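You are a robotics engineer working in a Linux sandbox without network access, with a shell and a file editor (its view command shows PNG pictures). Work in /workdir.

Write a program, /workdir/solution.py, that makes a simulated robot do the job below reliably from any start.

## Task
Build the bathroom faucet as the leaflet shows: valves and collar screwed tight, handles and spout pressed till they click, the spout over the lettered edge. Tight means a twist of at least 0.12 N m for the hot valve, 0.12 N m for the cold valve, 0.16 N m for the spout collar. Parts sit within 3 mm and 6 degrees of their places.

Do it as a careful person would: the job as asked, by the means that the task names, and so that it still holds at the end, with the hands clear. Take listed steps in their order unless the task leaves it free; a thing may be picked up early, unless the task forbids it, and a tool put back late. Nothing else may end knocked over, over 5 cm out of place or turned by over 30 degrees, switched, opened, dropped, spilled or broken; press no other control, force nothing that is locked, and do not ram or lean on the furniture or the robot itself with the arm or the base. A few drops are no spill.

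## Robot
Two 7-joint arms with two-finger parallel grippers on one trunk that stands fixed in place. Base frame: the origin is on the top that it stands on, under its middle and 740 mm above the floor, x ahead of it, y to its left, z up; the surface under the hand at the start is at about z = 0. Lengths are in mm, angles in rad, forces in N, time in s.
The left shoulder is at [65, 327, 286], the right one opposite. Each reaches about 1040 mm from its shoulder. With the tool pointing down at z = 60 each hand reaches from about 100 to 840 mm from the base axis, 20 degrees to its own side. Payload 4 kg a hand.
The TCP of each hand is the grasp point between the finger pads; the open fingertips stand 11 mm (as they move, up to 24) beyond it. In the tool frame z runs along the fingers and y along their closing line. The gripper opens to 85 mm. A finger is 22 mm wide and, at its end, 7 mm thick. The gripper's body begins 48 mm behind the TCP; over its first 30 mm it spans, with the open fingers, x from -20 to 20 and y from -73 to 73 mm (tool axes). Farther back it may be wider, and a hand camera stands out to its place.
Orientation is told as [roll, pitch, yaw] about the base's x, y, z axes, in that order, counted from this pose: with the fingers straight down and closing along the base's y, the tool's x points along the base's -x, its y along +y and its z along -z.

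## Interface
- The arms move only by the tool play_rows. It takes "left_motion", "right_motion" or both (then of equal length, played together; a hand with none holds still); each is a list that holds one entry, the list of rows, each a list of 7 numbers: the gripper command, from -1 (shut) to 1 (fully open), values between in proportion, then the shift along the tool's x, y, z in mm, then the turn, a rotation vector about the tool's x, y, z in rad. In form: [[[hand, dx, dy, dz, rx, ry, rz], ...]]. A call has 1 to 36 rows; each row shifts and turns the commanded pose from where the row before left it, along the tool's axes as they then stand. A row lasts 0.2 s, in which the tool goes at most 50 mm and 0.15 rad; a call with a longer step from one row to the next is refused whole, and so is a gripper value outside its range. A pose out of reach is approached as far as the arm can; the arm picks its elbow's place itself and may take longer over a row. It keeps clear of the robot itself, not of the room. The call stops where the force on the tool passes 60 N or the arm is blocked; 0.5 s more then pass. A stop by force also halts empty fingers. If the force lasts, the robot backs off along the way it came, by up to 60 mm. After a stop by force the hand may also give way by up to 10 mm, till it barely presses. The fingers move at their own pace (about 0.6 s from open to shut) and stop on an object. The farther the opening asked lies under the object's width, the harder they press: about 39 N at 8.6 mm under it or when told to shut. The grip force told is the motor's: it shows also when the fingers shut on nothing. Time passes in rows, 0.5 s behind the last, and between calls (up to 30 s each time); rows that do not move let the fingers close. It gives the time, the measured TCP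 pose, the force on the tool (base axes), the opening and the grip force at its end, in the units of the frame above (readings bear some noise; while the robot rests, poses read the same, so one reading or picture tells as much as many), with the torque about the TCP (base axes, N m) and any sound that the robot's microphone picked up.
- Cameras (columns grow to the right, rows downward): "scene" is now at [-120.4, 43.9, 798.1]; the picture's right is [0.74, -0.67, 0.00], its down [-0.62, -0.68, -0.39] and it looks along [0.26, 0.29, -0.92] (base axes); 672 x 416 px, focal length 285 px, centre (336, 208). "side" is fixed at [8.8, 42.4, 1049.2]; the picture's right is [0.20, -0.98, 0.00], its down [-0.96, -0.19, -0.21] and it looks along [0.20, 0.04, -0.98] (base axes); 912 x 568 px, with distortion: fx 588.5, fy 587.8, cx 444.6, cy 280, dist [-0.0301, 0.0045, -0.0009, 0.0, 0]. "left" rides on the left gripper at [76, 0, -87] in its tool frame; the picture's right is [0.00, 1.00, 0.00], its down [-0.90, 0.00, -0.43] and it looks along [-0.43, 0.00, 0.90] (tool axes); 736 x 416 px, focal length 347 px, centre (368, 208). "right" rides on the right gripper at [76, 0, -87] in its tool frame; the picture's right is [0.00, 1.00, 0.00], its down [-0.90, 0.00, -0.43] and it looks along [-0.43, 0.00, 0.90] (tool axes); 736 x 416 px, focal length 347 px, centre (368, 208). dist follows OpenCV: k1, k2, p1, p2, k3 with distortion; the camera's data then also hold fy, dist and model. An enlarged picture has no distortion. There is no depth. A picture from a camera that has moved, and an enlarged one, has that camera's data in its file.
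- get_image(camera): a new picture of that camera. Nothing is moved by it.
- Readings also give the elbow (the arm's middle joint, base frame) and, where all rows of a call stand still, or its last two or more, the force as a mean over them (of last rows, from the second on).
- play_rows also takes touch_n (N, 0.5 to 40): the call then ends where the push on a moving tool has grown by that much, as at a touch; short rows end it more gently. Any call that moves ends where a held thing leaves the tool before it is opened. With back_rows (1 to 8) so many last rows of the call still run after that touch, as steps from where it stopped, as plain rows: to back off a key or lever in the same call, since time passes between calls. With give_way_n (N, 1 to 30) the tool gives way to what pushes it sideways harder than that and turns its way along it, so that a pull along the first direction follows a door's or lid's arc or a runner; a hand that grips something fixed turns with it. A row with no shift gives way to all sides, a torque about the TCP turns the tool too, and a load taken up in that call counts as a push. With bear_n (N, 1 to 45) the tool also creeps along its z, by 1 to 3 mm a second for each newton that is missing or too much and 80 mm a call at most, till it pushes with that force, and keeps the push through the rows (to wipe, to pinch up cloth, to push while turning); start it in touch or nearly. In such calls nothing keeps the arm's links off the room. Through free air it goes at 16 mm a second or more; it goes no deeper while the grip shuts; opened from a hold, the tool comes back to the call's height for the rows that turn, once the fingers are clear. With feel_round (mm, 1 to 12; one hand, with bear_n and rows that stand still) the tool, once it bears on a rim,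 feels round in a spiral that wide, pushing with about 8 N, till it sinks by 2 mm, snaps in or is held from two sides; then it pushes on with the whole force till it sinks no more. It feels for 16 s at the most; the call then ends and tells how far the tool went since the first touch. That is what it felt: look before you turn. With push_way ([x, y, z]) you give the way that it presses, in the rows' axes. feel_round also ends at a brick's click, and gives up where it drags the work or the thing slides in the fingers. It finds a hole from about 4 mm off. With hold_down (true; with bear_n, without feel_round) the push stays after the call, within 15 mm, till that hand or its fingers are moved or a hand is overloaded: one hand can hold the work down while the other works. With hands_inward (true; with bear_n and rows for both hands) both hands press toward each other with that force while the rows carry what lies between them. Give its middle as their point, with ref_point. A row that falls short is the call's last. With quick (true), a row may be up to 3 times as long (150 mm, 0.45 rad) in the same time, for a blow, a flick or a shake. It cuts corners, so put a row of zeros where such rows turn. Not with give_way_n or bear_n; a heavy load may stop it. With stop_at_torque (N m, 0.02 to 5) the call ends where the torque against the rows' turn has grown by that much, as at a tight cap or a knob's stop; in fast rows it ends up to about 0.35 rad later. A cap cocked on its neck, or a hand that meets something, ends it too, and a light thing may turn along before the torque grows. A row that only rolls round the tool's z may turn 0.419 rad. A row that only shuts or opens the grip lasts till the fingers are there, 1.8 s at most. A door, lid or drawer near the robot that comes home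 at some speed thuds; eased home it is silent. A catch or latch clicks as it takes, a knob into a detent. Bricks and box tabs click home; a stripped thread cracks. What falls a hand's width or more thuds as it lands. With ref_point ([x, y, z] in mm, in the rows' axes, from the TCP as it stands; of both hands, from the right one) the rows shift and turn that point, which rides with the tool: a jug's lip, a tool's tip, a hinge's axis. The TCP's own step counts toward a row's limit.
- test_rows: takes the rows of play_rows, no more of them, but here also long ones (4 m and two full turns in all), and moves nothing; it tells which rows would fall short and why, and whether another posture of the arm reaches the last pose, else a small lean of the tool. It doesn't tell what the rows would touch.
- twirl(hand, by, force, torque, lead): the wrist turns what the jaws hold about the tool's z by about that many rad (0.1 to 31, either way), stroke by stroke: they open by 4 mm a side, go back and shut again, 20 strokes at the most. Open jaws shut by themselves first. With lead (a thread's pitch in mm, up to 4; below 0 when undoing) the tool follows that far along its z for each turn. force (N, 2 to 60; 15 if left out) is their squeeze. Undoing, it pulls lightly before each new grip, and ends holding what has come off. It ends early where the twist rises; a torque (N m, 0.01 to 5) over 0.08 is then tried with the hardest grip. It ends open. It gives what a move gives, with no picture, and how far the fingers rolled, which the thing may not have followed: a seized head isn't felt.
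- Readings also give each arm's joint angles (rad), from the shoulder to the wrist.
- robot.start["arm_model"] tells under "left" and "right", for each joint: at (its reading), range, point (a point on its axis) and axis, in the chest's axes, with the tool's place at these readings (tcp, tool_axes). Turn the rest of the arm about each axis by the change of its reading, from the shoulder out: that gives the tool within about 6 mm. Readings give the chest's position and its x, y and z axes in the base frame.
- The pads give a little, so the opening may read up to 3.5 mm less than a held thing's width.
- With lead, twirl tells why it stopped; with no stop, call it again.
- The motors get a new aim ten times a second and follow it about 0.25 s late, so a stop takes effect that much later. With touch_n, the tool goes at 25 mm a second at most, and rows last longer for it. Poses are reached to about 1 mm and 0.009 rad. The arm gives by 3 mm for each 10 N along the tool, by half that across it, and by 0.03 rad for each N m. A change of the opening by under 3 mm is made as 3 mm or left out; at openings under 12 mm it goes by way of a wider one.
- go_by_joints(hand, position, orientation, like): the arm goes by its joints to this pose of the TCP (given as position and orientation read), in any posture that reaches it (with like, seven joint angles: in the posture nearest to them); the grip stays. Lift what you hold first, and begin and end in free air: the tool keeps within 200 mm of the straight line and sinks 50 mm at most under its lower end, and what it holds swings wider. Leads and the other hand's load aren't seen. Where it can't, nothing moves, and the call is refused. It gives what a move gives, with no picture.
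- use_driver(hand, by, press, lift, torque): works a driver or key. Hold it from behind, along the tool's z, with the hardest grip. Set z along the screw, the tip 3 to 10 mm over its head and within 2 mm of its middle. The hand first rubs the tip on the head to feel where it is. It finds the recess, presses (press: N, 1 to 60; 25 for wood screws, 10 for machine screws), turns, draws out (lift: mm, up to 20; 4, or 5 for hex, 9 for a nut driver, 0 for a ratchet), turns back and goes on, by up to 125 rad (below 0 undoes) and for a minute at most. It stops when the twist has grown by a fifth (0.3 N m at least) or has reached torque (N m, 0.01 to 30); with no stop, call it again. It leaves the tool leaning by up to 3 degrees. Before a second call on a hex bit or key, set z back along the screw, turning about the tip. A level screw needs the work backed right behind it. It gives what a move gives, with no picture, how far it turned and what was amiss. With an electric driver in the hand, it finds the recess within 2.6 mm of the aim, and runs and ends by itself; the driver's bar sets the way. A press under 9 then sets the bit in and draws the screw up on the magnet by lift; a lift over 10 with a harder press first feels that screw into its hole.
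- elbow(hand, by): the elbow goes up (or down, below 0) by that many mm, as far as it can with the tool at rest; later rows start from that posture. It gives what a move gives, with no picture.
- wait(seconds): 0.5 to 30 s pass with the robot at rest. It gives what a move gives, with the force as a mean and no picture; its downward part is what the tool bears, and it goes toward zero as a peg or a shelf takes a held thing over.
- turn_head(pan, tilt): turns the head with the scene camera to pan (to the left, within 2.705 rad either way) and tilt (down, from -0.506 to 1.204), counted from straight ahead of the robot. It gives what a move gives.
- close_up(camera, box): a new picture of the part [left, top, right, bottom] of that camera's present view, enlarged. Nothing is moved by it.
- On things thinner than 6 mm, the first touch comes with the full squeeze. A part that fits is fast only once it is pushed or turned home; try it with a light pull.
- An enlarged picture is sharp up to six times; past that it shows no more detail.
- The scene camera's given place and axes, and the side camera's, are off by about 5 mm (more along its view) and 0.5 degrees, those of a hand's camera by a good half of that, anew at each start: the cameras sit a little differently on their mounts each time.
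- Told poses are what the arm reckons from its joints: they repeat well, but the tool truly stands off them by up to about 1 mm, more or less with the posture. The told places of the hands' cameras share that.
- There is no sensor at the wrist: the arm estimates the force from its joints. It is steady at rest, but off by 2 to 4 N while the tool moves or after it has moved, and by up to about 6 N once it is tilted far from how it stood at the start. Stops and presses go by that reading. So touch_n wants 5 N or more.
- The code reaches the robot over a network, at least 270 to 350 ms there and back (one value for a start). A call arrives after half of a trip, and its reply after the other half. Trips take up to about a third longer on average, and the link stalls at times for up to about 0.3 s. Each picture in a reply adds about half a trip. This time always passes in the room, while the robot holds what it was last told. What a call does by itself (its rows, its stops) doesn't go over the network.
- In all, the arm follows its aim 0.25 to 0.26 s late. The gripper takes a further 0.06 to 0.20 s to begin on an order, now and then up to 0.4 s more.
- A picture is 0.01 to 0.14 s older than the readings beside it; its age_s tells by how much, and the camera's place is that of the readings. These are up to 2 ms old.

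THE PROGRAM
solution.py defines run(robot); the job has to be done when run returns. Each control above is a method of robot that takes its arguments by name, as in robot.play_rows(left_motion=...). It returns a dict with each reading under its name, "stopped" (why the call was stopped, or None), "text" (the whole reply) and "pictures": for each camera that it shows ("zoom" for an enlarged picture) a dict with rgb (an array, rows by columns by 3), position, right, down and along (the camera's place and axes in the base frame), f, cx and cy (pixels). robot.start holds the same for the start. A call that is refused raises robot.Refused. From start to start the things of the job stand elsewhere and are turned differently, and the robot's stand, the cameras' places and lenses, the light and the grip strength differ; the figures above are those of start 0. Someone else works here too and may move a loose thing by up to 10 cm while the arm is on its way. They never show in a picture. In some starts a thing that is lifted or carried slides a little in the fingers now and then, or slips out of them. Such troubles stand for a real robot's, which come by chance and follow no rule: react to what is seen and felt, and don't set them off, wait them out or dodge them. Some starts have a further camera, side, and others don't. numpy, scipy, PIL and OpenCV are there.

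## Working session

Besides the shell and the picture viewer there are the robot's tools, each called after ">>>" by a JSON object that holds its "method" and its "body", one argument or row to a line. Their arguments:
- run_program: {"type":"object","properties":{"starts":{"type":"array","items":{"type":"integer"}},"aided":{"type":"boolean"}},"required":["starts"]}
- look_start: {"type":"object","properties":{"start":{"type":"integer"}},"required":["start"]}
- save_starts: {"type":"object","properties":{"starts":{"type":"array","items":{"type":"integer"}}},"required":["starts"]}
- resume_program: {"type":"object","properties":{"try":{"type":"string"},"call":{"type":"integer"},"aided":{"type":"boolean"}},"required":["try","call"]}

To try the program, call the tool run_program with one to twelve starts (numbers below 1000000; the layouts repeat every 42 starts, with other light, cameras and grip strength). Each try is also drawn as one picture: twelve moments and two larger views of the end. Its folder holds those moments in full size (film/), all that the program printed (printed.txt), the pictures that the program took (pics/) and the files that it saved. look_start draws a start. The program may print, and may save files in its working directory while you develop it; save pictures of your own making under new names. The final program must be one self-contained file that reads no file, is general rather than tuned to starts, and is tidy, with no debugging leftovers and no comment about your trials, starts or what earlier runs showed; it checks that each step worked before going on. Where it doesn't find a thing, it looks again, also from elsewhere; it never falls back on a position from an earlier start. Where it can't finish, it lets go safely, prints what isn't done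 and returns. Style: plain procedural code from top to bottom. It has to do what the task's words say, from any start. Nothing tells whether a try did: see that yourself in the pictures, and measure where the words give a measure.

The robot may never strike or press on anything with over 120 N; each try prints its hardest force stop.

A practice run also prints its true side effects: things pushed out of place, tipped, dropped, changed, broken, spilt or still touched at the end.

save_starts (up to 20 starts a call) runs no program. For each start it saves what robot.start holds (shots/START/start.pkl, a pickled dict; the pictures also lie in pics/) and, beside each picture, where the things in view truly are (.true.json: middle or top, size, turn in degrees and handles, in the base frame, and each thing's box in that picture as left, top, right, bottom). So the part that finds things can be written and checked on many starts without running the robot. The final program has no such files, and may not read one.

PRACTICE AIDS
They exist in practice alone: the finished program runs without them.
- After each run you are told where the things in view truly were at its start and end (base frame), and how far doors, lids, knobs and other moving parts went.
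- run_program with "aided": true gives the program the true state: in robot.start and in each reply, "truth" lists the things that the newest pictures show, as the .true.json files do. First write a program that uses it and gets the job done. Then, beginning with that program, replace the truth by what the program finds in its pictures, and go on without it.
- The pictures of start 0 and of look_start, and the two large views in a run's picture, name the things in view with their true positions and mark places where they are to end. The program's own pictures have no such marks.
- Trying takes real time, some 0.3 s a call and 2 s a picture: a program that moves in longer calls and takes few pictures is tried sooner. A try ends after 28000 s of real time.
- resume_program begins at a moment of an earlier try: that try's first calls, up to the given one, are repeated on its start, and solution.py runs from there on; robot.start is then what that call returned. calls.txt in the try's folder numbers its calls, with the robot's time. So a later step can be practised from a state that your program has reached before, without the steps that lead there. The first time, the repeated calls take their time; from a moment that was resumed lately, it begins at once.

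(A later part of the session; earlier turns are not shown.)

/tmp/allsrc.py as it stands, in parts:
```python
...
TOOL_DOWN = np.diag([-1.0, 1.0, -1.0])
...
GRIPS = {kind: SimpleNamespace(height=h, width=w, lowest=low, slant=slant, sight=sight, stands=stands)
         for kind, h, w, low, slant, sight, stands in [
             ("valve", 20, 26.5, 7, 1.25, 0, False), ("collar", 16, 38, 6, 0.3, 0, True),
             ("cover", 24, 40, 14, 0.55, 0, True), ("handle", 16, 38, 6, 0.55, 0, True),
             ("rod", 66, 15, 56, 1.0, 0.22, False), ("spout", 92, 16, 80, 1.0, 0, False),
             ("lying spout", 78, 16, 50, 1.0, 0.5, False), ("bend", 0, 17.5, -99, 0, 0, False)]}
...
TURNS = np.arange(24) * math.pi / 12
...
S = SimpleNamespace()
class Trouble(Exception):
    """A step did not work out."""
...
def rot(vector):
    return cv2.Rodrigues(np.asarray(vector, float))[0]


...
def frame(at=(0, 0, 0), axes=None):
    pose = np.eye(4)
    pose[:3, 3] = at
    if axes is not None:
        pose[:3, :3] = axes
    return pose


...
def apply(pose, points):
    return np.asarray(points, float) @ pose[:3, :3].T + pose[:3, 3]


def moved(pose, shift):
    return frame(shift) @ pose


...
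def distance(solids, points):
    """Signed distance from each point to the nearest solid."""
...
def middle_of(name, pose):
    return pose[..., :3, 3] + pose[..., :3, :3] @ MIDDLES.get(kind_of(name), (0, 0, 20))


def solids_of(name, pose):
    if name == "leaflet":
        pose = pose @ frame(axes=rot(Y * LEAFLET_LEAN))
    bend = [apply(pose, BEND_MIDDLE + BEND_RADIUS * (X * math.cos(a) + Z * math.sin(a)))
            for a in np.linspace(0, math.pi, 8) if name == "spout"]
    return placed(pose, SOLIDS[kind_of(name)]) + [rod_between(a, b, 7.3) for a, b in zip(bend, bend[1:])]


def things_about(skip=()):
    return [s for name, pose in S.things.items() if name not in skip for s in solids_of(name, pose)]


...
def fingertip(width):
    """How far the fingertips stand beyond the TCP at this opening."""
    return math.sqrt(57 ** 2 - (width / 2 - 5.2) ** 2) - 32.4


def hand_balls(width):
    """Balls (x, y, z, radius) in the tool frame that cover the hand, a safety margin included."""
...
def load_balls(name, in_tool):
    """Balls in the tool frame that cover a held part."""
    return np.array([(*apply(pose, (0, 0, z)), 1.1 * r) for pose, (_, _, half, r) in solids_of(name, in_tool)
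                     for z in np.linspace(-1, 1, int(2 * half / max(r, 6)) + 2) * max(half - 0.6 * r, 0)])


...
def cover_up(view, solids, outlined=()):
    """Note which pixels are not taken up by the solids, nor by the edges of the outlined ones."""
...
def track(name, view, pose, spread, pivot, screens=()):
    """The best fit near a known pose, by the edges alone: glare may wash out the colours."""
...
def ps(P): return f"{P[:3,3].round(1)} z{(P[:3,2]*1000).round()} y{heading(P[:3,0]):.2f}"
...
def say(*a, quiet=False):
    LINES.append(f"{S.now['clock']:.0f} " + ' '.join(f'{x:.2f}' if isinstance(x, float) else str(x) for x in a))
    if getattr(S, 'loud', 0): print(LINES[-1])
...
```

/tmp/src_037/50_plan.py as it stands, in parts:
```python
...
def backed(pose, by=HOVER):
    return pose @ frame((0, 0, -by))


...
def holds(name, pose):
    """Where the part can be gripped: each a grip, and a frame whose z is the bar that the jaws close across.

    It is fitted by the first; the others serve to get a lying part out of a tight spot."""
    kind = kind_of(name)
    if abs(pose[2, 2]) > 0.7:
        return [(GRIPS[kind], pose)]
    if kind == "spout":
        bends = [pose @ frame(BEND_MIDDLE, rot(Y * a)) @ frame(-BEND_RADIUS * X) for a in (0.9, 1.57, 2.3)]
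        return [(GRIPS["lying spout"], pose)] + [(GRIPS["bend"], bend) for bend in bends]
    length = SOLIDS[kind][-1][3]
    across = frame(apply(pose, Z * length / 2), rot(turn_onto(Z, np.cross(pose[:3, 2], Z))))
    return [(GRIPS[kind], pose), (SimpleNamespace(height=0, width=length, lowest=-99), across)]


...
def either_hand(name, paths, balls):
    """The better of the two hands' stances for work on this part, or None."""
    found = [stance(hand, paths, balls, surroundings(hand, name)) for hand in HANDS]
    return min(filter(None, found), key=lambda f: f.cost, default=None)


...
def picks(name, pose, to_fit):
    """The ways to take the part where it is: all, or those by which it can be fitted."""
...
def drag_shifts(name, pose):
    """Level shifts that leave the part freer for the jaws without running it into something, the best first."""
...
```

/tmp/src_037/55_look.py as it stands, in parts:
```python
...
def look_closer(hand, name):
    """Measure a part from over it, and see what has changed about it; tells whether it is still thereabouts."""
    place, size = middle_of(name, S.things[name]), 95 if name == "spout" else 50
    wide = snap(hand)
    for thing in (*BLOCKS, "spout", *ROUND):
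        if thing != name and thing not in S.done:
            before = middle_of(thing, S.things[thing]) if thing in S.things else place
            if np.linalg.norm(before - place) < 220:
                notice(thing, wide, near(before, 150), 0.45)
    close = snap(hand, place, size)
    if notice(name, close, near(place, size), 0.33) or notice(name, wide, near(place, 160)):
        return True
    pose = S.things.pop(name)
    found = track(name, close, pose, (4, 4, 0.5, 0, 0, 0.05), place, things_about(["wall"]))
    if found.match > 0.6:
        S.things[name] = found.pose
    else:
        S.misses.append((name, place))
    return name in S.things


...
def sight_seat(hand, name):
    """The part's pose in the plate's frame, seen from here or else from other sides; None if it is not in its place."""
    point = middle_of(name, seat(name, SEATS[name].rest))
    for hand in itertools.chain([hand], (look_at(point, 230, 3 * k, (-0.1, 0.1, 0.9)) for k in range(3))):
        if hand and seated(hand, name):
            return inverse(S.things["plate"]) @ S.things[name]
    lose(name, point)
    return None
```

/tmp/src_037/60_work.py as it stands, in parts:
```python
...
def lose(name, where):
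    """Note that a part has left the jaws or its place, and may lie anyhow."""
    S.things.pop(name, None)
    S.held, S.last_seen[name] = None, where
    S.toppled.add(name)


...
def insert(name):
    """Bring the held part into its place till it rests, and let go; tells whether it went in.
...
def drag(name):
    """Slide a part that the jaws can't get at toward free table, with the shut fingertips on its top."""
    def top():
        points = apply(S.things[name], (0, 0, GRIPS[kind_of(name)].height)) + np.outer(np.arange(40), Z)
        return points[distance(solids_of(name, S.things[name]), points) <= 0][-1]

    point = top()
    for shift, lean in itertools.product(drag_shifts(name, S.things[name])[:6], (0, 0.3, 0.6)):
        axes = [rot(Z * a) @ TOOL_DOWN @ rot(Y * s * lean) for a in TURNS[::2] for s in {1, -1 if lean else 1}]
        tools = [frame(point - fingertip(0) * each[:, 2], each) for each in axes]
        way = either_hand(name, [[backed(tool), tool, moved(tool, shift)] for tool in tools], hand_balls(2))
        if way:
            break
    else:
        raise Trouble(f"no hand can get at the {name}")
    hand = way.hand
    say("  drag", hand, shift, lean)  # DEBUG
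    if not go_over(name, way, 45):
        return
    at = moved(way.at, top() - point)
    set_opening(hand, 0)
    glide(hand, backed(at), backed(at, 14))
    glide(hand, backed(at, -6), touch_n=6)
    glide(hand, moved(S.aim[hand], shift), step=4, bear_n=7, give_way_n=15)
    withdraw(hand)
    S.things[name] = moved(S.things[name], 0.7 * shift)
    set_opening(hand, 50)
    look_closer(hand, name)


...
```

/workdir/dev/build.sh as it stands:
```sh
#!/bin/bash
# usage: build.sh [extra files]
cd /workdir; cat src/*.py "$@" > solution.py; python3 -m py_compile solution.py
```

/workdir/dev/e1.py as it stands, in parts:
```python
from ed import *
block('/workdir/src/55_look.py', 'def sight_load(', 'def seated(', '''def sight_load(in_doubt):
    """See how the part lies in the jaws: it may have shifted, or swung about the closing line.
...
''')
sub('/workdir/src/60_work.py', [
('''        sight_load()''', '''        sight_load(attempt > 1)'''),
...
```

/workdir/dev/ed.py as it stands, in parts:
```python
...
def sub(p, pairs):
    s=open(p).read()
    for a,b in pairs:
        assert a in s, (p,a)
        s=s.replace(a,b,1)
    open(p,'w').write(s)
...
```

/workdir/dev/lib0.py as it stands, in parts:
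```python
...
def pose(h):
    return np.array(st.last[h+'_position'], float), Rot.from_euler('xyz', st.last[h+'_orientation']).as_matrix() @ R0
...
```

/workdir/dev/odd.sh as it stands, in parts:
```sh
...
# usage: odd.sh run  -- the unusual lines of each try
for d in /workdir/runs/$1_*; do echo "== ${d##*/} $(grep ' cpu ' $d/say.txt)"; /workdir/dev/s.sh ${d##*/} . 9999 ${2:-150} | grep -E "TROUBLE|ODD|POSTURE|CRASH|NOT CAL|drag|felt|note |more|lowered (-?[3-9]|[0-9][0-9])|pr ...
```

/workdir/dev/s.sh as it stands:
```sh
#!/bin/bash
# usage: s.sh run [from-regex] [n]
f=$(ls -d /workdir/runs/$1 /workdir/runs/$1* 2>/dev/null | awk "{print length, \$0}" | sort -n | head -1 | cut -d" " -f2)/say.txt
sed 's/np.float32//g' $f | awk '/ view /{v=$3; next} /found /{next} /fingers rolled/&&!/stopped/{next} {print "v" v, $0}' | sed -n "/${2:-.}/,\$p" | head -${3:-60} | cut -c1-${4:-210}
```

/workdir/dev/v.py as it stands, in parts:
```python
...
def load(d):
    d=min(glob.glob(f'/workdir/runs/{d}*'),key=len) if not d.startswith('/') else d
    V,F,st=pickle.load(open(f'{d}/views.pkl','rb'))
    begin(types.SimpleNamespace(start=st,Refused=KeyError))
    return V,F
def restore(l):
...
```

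View /workdir/view/b.png

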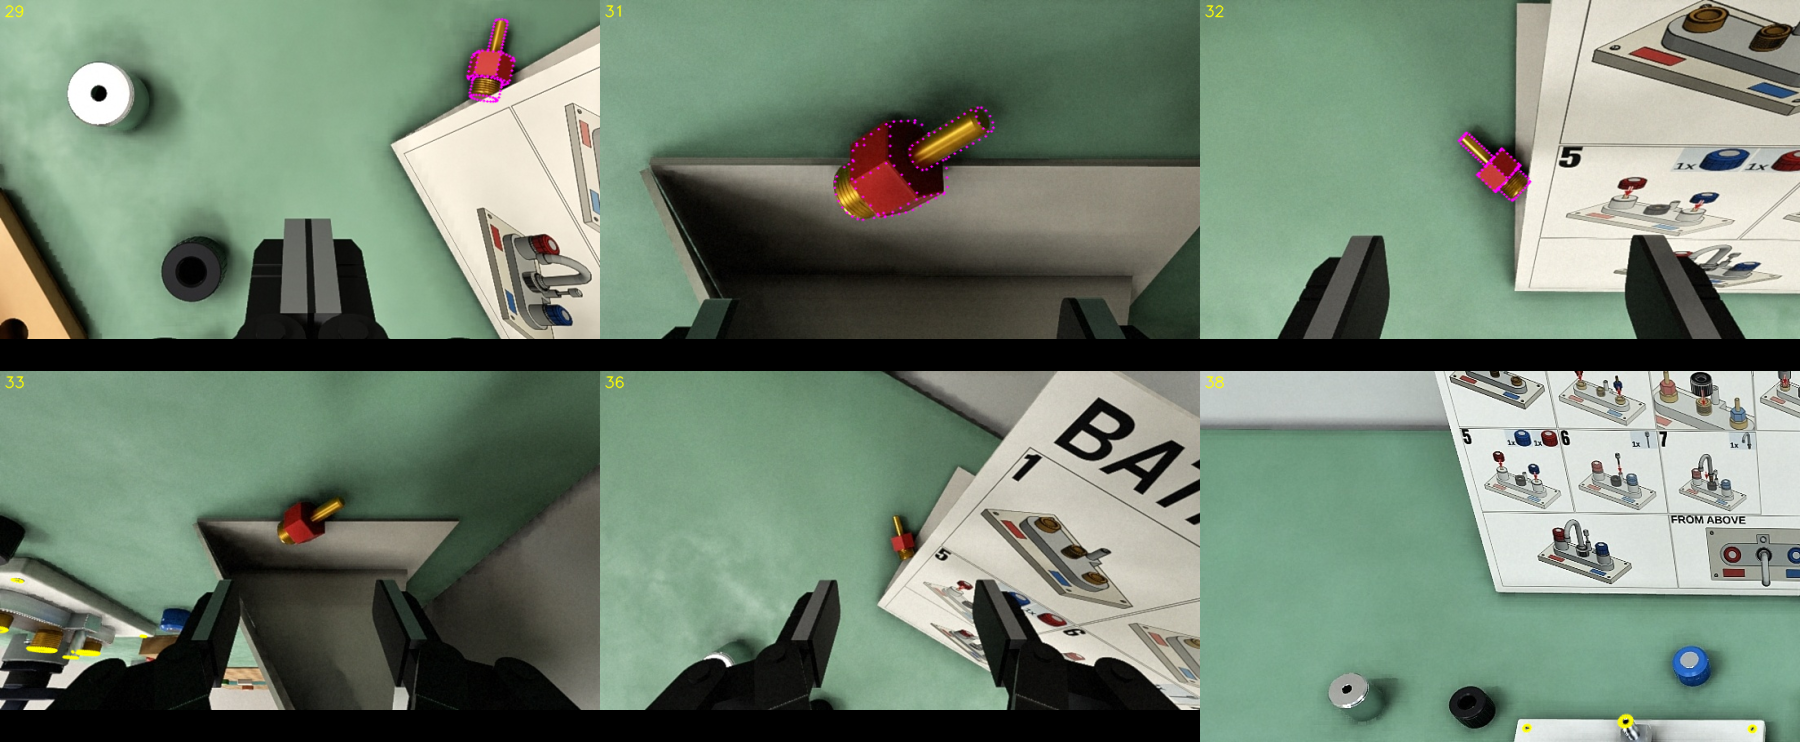

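View /workdir/view/a.png

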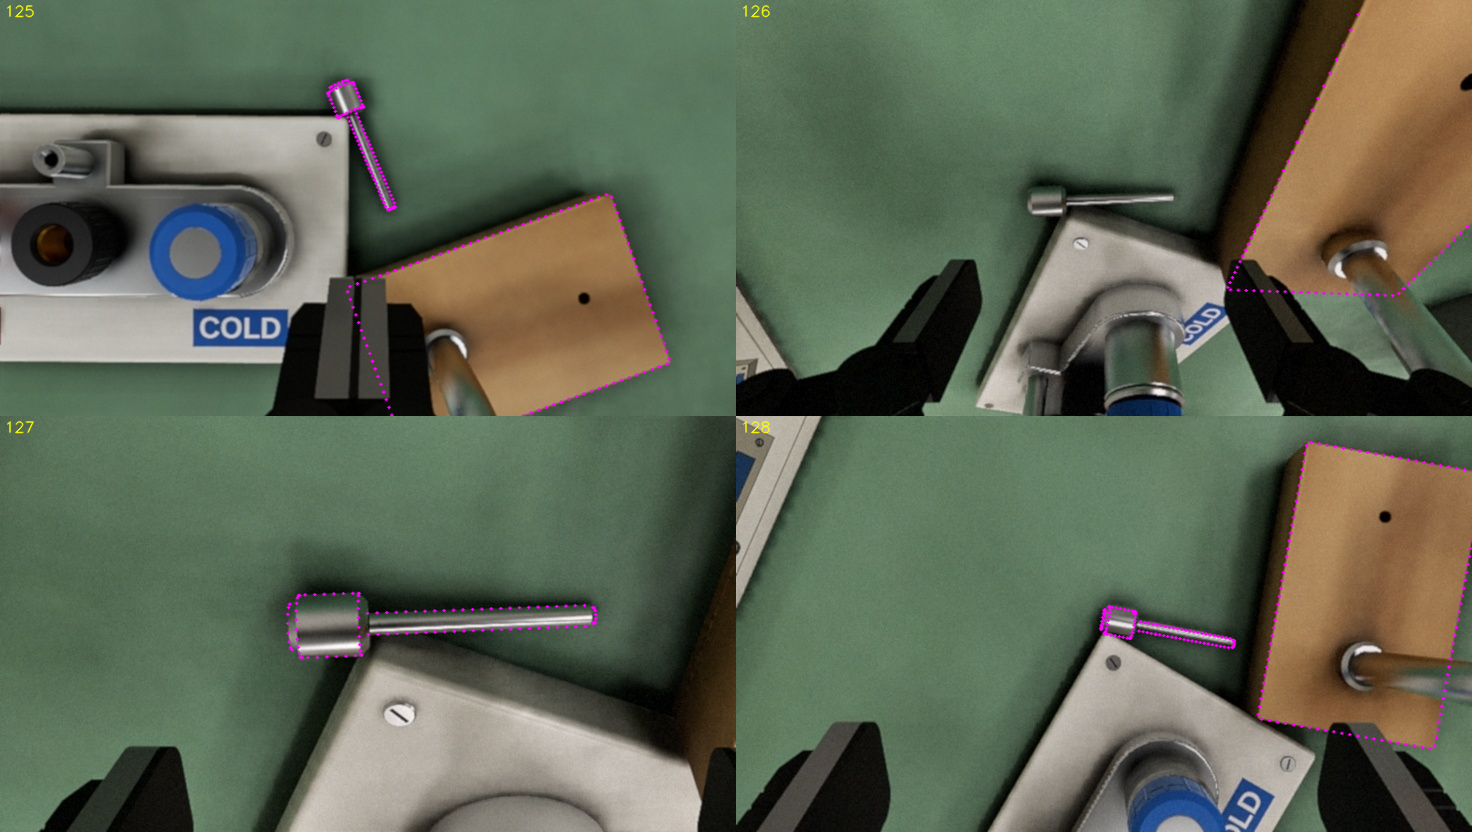

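```bash
cd /workdir/dev; python3 - <<'EOF'
import sys; sys.path.insert(0,'/workdir/dev')
from ed import *
sub('/workdir/src/55_look.py',[('''    found = track(name, close, pose, (4, 4, 0.5, 0, 0, 0.05), place, things_about(["wall"]))
''','''    found = track(name, cover_up(close, close.hiding), pose, (4, 4, 0.5, 0, 0, 0.05), place, things_about(["wall"]))
''')])
sub('/workdir/src/50_plan.py',[('''    if abs(pose[2, 2]) > 0.7:
        return [(GRIPS[kind], pose)]
''','''    if abs(pose[2, 2]) > 0.7 or kind == "rod":
        return [(GRIPS[kind], pose)]
''')])
sub('/workdir/src/60_work.py',[('''    for shift, lean in itertools.product(drag_shifts(name, S.things[name])[:6], (0, 0.3, 0.6)):
''','''    for shift, aside, lean in itertools.product(drag_shifts(name, S.things[name])[:6], (0, 5), (0, 0.3, 0.6)):
'''),('''        tools = [frame(point - fingertip(0) * each[:, 2], each) for each in axes]
''','''        tools = [frame(point + each @ (0, aside, -fingertip(0)), each) for each in axes]
'''),('''    else:
        raise Trouble(f"no hand can get at the {name}")
''','''    else:
        lose(name, point)
        raise Trouble(f"no hand can get at the {name}")
'''),('say("  drag", hand, shift, lean)','say("  drag", hand, shift, lean, aside)')])
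EOF
cat > u7.py <<'EOF'
from v import *
V,F=load('037_start42')
for k,prev in ((31,29),(34,32),(64,62),(67,65),(96,94)):
    v=restore(V[k]); pose=S.things.pop('hot valve'); place=middle_of('hot valve',pose)
    a=track('hot valve',cover_up(v,v.hiding),pose,(4,4,.5,0,0,.05),place,things_about(['wall']))
    b=track('hot valve',cover_up(v,v.hiding),pose,(4,4,.5,0,0,.05),place,things_about(['wall','leaflet']))
    print(k,round(a.match,2),round(b.match,2),(a.pose-pose)[:3,3].round(1))
print('leaflet',ps(S.things['leaflet']),'gap',(distance(solids_of('leaflet',S.things['leaflet']),load_balls('hot valve',pose)[:,:3])).round())
V,F=load('037_start53')
for k in (125,128):
    v=restore(V[k]); pose=[f for f in F if f['n']==k and f['name']=='rod'][-1]['pose']; S.things['rod']=pose; name='rod'
    points=apply(pose,(0,0,66))+np.outer(np.arange(40),Z); point=points[distance(solids_of(name,pose),points)<=0][-1]
    print(k,'picks',len(list(picks('rod',pose,False))),point)
    for shift,aside,lean in itertools.product(drag_shifts(name,pose)[:6],(0,5),(0,.3,.6)):
        axes=[rot(Z*a)@TOOL_DOWN@rot(Y*s*lean) for a in TURNS[::2] for s in {1,-1 if lean else 1}]
        tools=[frame(point+e@(0,aside,-fingertip(0)),e) for e in axes]
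        way=either_hand(name,[[backed(t),t,moved(t,shift)] for t in tools],hand_balls(2))
        if way: print('  drag',way.hand,shift,aside,lean); break
    else: print('  none')
EOF
python3 u7.py
```

```text
31 0.73 0.76 [-0.6  0.4  0. ]
34 0.75 0.76 [-0.2  0.6 -0. ]
64 0.77 0.76 [-1.2  0.8 -0. ]
67 0.78 0.76 [-0.4  0.5  0. ]
96 0.76 0.75 [-0.9  0.6  0. ]
leaflet [451.5 208.5   0.2] z[   0.    0. 1000.] y-0.01 gap [ 0.  0.  1. 10. 11. 11. 19. 21. 24. 27. 30. 33.]
125 picks 0 [328.77   2.06  15.03]
  drag right [ 11.65 -43.47   0.  ] 0 0
128 picks 0 [314.41  -7.02  14.37]
  drag left [ 11.65 -43.47   0.  ] 5 0
```

```bash
cd /workdir/dev; python3 resume.py 037_start42:29:hot_valve 037_start53:125:rod; cat > exp_k.py <<'EOF'

_install_plain = install
def install(name):
    _install_plain(name)
    if name == 'hot valve' and not S.skip: raise Trouble('test over')
EOF
./build.sh dev/dbg.py /tmp/resume_state.py dev/exp_k.py
```

```text
037_start42 call 71
037_start53 call 613
```

>>> {"method": "resume_program", "body": {
  "try": "037_start42",
  "call": 71
}}

```text
start 42: the program ran to its end; ended at 524 s after 142 calls; force stops 0; side effects: none; picture: runs/038_start42/film.png
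truly, at the start (base frame, mm): valve cover middle [117.0, 139.0, 19.0], turned -64.0 degrees; valve cover middle [291.0, 535.0, 19.0], turned -70.0 degrees; plug rod middle [270.0, -76.0, 41.0], turned -79.0 degrees; hot valve middle [363.0, 355.0, 12.0], turned -28.0 degrees; hot faucet handle middle [166.0, -127.0, 13.0], turned -179.0 degrees; cold valve middle [171.0, 555.0, 12.0], turned -134.0 degrees; cold faucet handle middle [334.0, 183.0, 13.0], turned 41.0 degrees; spout collar middle [282.0, 412.0, 13.0], turned 43.0 degrees; faucet spout middle [221.0, -9.0, 80.0], turned -79.0 degrees; leaflet middle [528.0, 207.0, 133.0], turned -90.0 degrees; spout block middle [263.0, -37.0, 17.0], turned -79.0 degrees
truly, at the end (base frame, mm): valve cover middle [117.0, 139.0, 19.0], turned -64.0 degrees; valve cover middle [291.0, 535.0, 19.0], turned -70.0 degrees; plug rod middle [270.0, -76.0, 41.0], turned -79.0 degrees; hot valve middle [513.0, 431.0, 12.0], turned -26.0 degrees; hot faucet handle middle [166.0, -127.0, 13.0], turned -179.0 degrees; cold valve middle [171.0, 555.0, 12.0], turned -134.0 degrees; cold faucet handle middle [334.0, 183.0, 13.0], turned 41.0 degrees; spout collar middle [282.0, 412.0, 13.0], turned 43.0 degrees; faucet spout middle [221.0, -9.0, 80.0], turned -79.0 degrees
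Stopped: the hot valve could not be fitted (no hand can get at the hot valve). Not done: hot valve, cold valve, collar, first cover, second cover, hot handle, cold handle, rod, spout.
```

>>> {"method": "resume_program", "body": {
  "try": "037_start53",
  "call": 613
}}

```text
start 53: the program ran to its end; ended at 1749 s after 121 calls; force stops 0; side effects: none; picture: runs/039_start53/film.png
truly, at the start (base frame, mm): valve cover middle [350.0, 168.0, 19.0], turned -22.0 degrees; valve cover middle [290.0, 325.0, 19.0], turned -97.0 degrees; plug rod middle [225.0, -119.0, 41.0], turned -70.0 degrees; hot valve middle [163.0, 201.0, 12.0], turned 135.0 degrees; hot faucet handle middle [53.0, 124.0, 13.0], turned 112.0 degrees; cold valve middle [165.0, 115.0, 12.0], turned -9.0 degrees; cold faucet handle middle [375.0, 76.0, 13.0], turned -155.0 degrees; spout collar middle [339.0, 417.0, 13.0], turned 25.0 degrees; faucet spout middle [166.0, -61.0, 80.0], turned -70.0 degrees; leaflet middle [584.0, 169.0, 133.0], turned -84.0 degrees; spout block middle [211.0, -82.0, 17.0], turned -70.0 degrees; valve block middle [212.0, 365.0, 10.0], turned -90.0 degrees
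truly, at the end (base frame, mm): valve cover middle [252.0, 205.0, 57.0], turned -55.0 degrees; valve cover middle [251.0, 54.0, 57.0], turned -45.0 degrees; plug rod middle [289.0, 129.0, 74.0], turned 101.0 degrees; hot valve middle [252.0, 205.0, 66.0], turned -76.0 degrees; hot faucet handle middle [252.0, 205.0, 90.0], turned 146.0 degrees; cold valve middle [252.0, 55.0, 66.0], turned 104.0 degrees; cold faucet handle middle [252.0, 55.0, 90.0], turned -47.0 degrees; spout collar middle [252.0, 130.0, 52.0], turned -27.0 degrees; faucet spout middle [218.0, 131.0, 111.0], turned -91.0 degrees
The faucet is built.
```

```bash
cd /workdir/dev; for r in 038_start42 039_start53; do echo "=== $r"; ./s.sh $r . 9999 170 | grep -v "track \|  plate " | head -34; done
```

```text
=== 038_start42
v 168 survey ['hot valve'] [-368.88 -700.13  480.48  696.75]
v0 170 hot valve [500.9 413.5  11.4] z[691. 723.   0.] y0.81 None
v0 170   drag left [-38.97  22.5    0.  ] 0.60 0
v5 212 hot valve [498.7 410.2  12.2] z[496. 868.   0.] y1.05 None
v5 212   drag left [-22.5   38.97   0.  ] 0.60 0
v10 241 hot valve [500.9 409.2  11.4] z[451. 892.   0.] y1.10 None
v10 241 TROUBLE hot valve no hand can get at the hot valve
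v11 246 hot valve [500.6 409.4  11.7] z[460. 888.   0.] y1.09 None
v11 246 TROUBLE hot valve no hand can get at the hot valve
v12 250 hot valve [500.2 409.5   8.9] z[464. 886.  16.] y2.29 None
v12 250 TROUBLE hot valve no hand can get at the hot valve
v13 253 hot valve [500.9 409.1  11.7] z[449. 894.   0.] y1.11 None
v13 253 TROUBLE hot valve no hand can get at the hot valve
v14 257 hot valve [500.8 409.1  11.5] z[451. 893.   0.] y1.10 None
v14 257 TROUBLE hot valve no hand can get at the hot valve
v15 261 hot valve [500.7 409.1  11.7] z[453. 892.   0.] y1.10 None
v15 261 TROUBLE hot valve no hand can get at the hot valve
v16 267 hot valve [500.3 409.3  15.1] z[471. 882.  14.] y2.10 None
v16 267 TROUBLE hot valve no hand can get at the hot valve
v17 271 hot valve [500.5 409.2  16.1] z[463. 886.  15.] y2.14 None
v17 271 TROUBLE hot valve no hand can get at the hot valve
v18 281 hot valve [499.8 409.2  16.7] z[465. 885.  15.] y2.28 None
v18 281 TROUBLE hot valve no hand can get at the hot valve
v19 290 hot valve [499.2 410.2   9.6] z[468. 883.  32.] y2.12 None
v19 290   drag left [-11.65  43.47   0.  ] 0.60 0
v24 327 hot valve [502.2 407.8  14.9] z[439. 898.  17.] y1.97 None
v24 327 TROUBLE hot valve no hand can get at the hot valve
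v25 331 hot valve [502.  407.6  14.6] z[444. 896.  14.] y2.18 None
v25 331 TROUBLE hot valve no hand can get at the hot valve
v26 346 hot valve [501.  408.5  11.9] z[444. 895.  33.] y2.11 None
v26 346 TROUBLE hot valve no hand can get at the hot valve
v27 351 hot valve [500.9 408.5  11. ] z[442. 897.  23.] y2.26 None
v27 351 TROUBLE hot valve no hand can get at the hot valve
v28 356 hot valve [501.  407.9  14. ] z[444. 896.  14.] y2.37 None
=== 039_start53
v 1508 survey ['rod'] [-370.42 -703.56  476.34  694.74]
v0 1510 rod [268.  -24.    4.2] z[916. 393.  80.] y0.41 None
v0 1510   drag right [ 11.65 -43.47   0.  ] 0 0
v4 1533 rod [271.6 -41.2   2.3] z[907. 413.  80.] y0.43 None
v4 1533   drag left [ 11.65 -43.47   0.  ] 0 0
v8 1562 rod [274.5 -53.2   2.4] z[852. 517.  80.] y0.55 ('left', 0.52, True)
v10 1569 rod [334.7 -16.4   2.1] z[-860. -504.   80.] y-2.61 ('left', 0, False)
v12 1578 rod [274.9 -54.1   2.6] z[848. 525.  80.] y0.55 ('left', 0.52, True)
v14 1586 rod [334.9 -16.4   1.7] z[-860. -504.   80.] y-2.61 ('left', 0, False)
v16 1595 rod [274.6 -54.1   2.8] z[849. 522.  80.] y0.55 ('left', 0.52, True)
v18 1603   seen [274.3 -54.5   1.7] z[844. 530.  80.] y0.56 off [0.69 0.01]
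v20 1630   lowered 0.00 [ 1.9 -1.6 -0.3]
v21 1633   seat 0.85 0.51 1.00 [38.2 -0.2 38.5] z[   1.   -1. 1000.] y0.00
v22 1637   seat 0.75 0.51 1.00 [37.3 -0.4 36.3] z[ -21.  -19. 1000.] y-0.00
v22 1637 spout [195.4 -50.1   4.9] z[   0.    0. 1000.] y-2.81 ('left', 0, True)
v24 1643   seen [197.  -50.3   4.9] z[   0.    0. 1000.] y-2.80 off [1.63 0.02]
v24 1656 ODD go_by_joints {'hand': 'left'} stopped (left hand): the held thing left the tool; the commanded pose is now the measured one
v24 1656 TROUBLE spout the left arm was stopped: stopped (left hand): the held thing left the tool; the commanded pose is now the measured one
v24 1656 TROUBLE spout the spout has slipped out
v25 1659 spout [190.8 -52.3   4. ] z[   0.    0. 1000.] y-2.86 ('left', 0, True)
v27 1668   seen [196.8 -49.5   4. ] z[   0.    0. 1000.] y-2.84 off [6.6  0.02]
v29 1690   lowered 3.00 [ 2.  -1.6 -1.4]
v30 1693   seat 0.6 0.70 0.71 [-0.5  0.1 37.4] z[   2.   -0. 1000.] y-2.74
v32 1712   seat 0.69 0.67 0.86 [ 0.3  0.5 38.5] z[ -11.   -4. 1000.] y-2.71
v32 1725     turned 0.40 [ 0.6 -0.8 -1.3] [0.48, 0.09, -0.06] 
v32 1728     press 14 [ 0.4 -1.1 14.2] [252.7, 131.2, 159.3] 
v32 1730     press 24 [ 0.7 -1.8 22.7] [254.5, 130.1, 158.7] heard: snap
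v33 1734   seat 0.68 0.70 0.86 [ 0.2  0.2 36.9] z[   5.   -1. 1000.] y3.12
v34 1742   seat 0.91 0.50 1.00 [38.4  0.3 38.4] z[ -13.  -25. 1000.] y-0.00
v34 1749 cpu 52.90
```

```bash
cd /workdir/dev; python3 final.py; wc /workdir/solution.py; ls /workdir
```

```text
unused top: []
rare S attrs ['posts', 'head']
2005 lines
 2005 12946 94874 /workdir/solution.py
__pycache__
dev
pics
runs
shots
solution.py
src
start0
view
```

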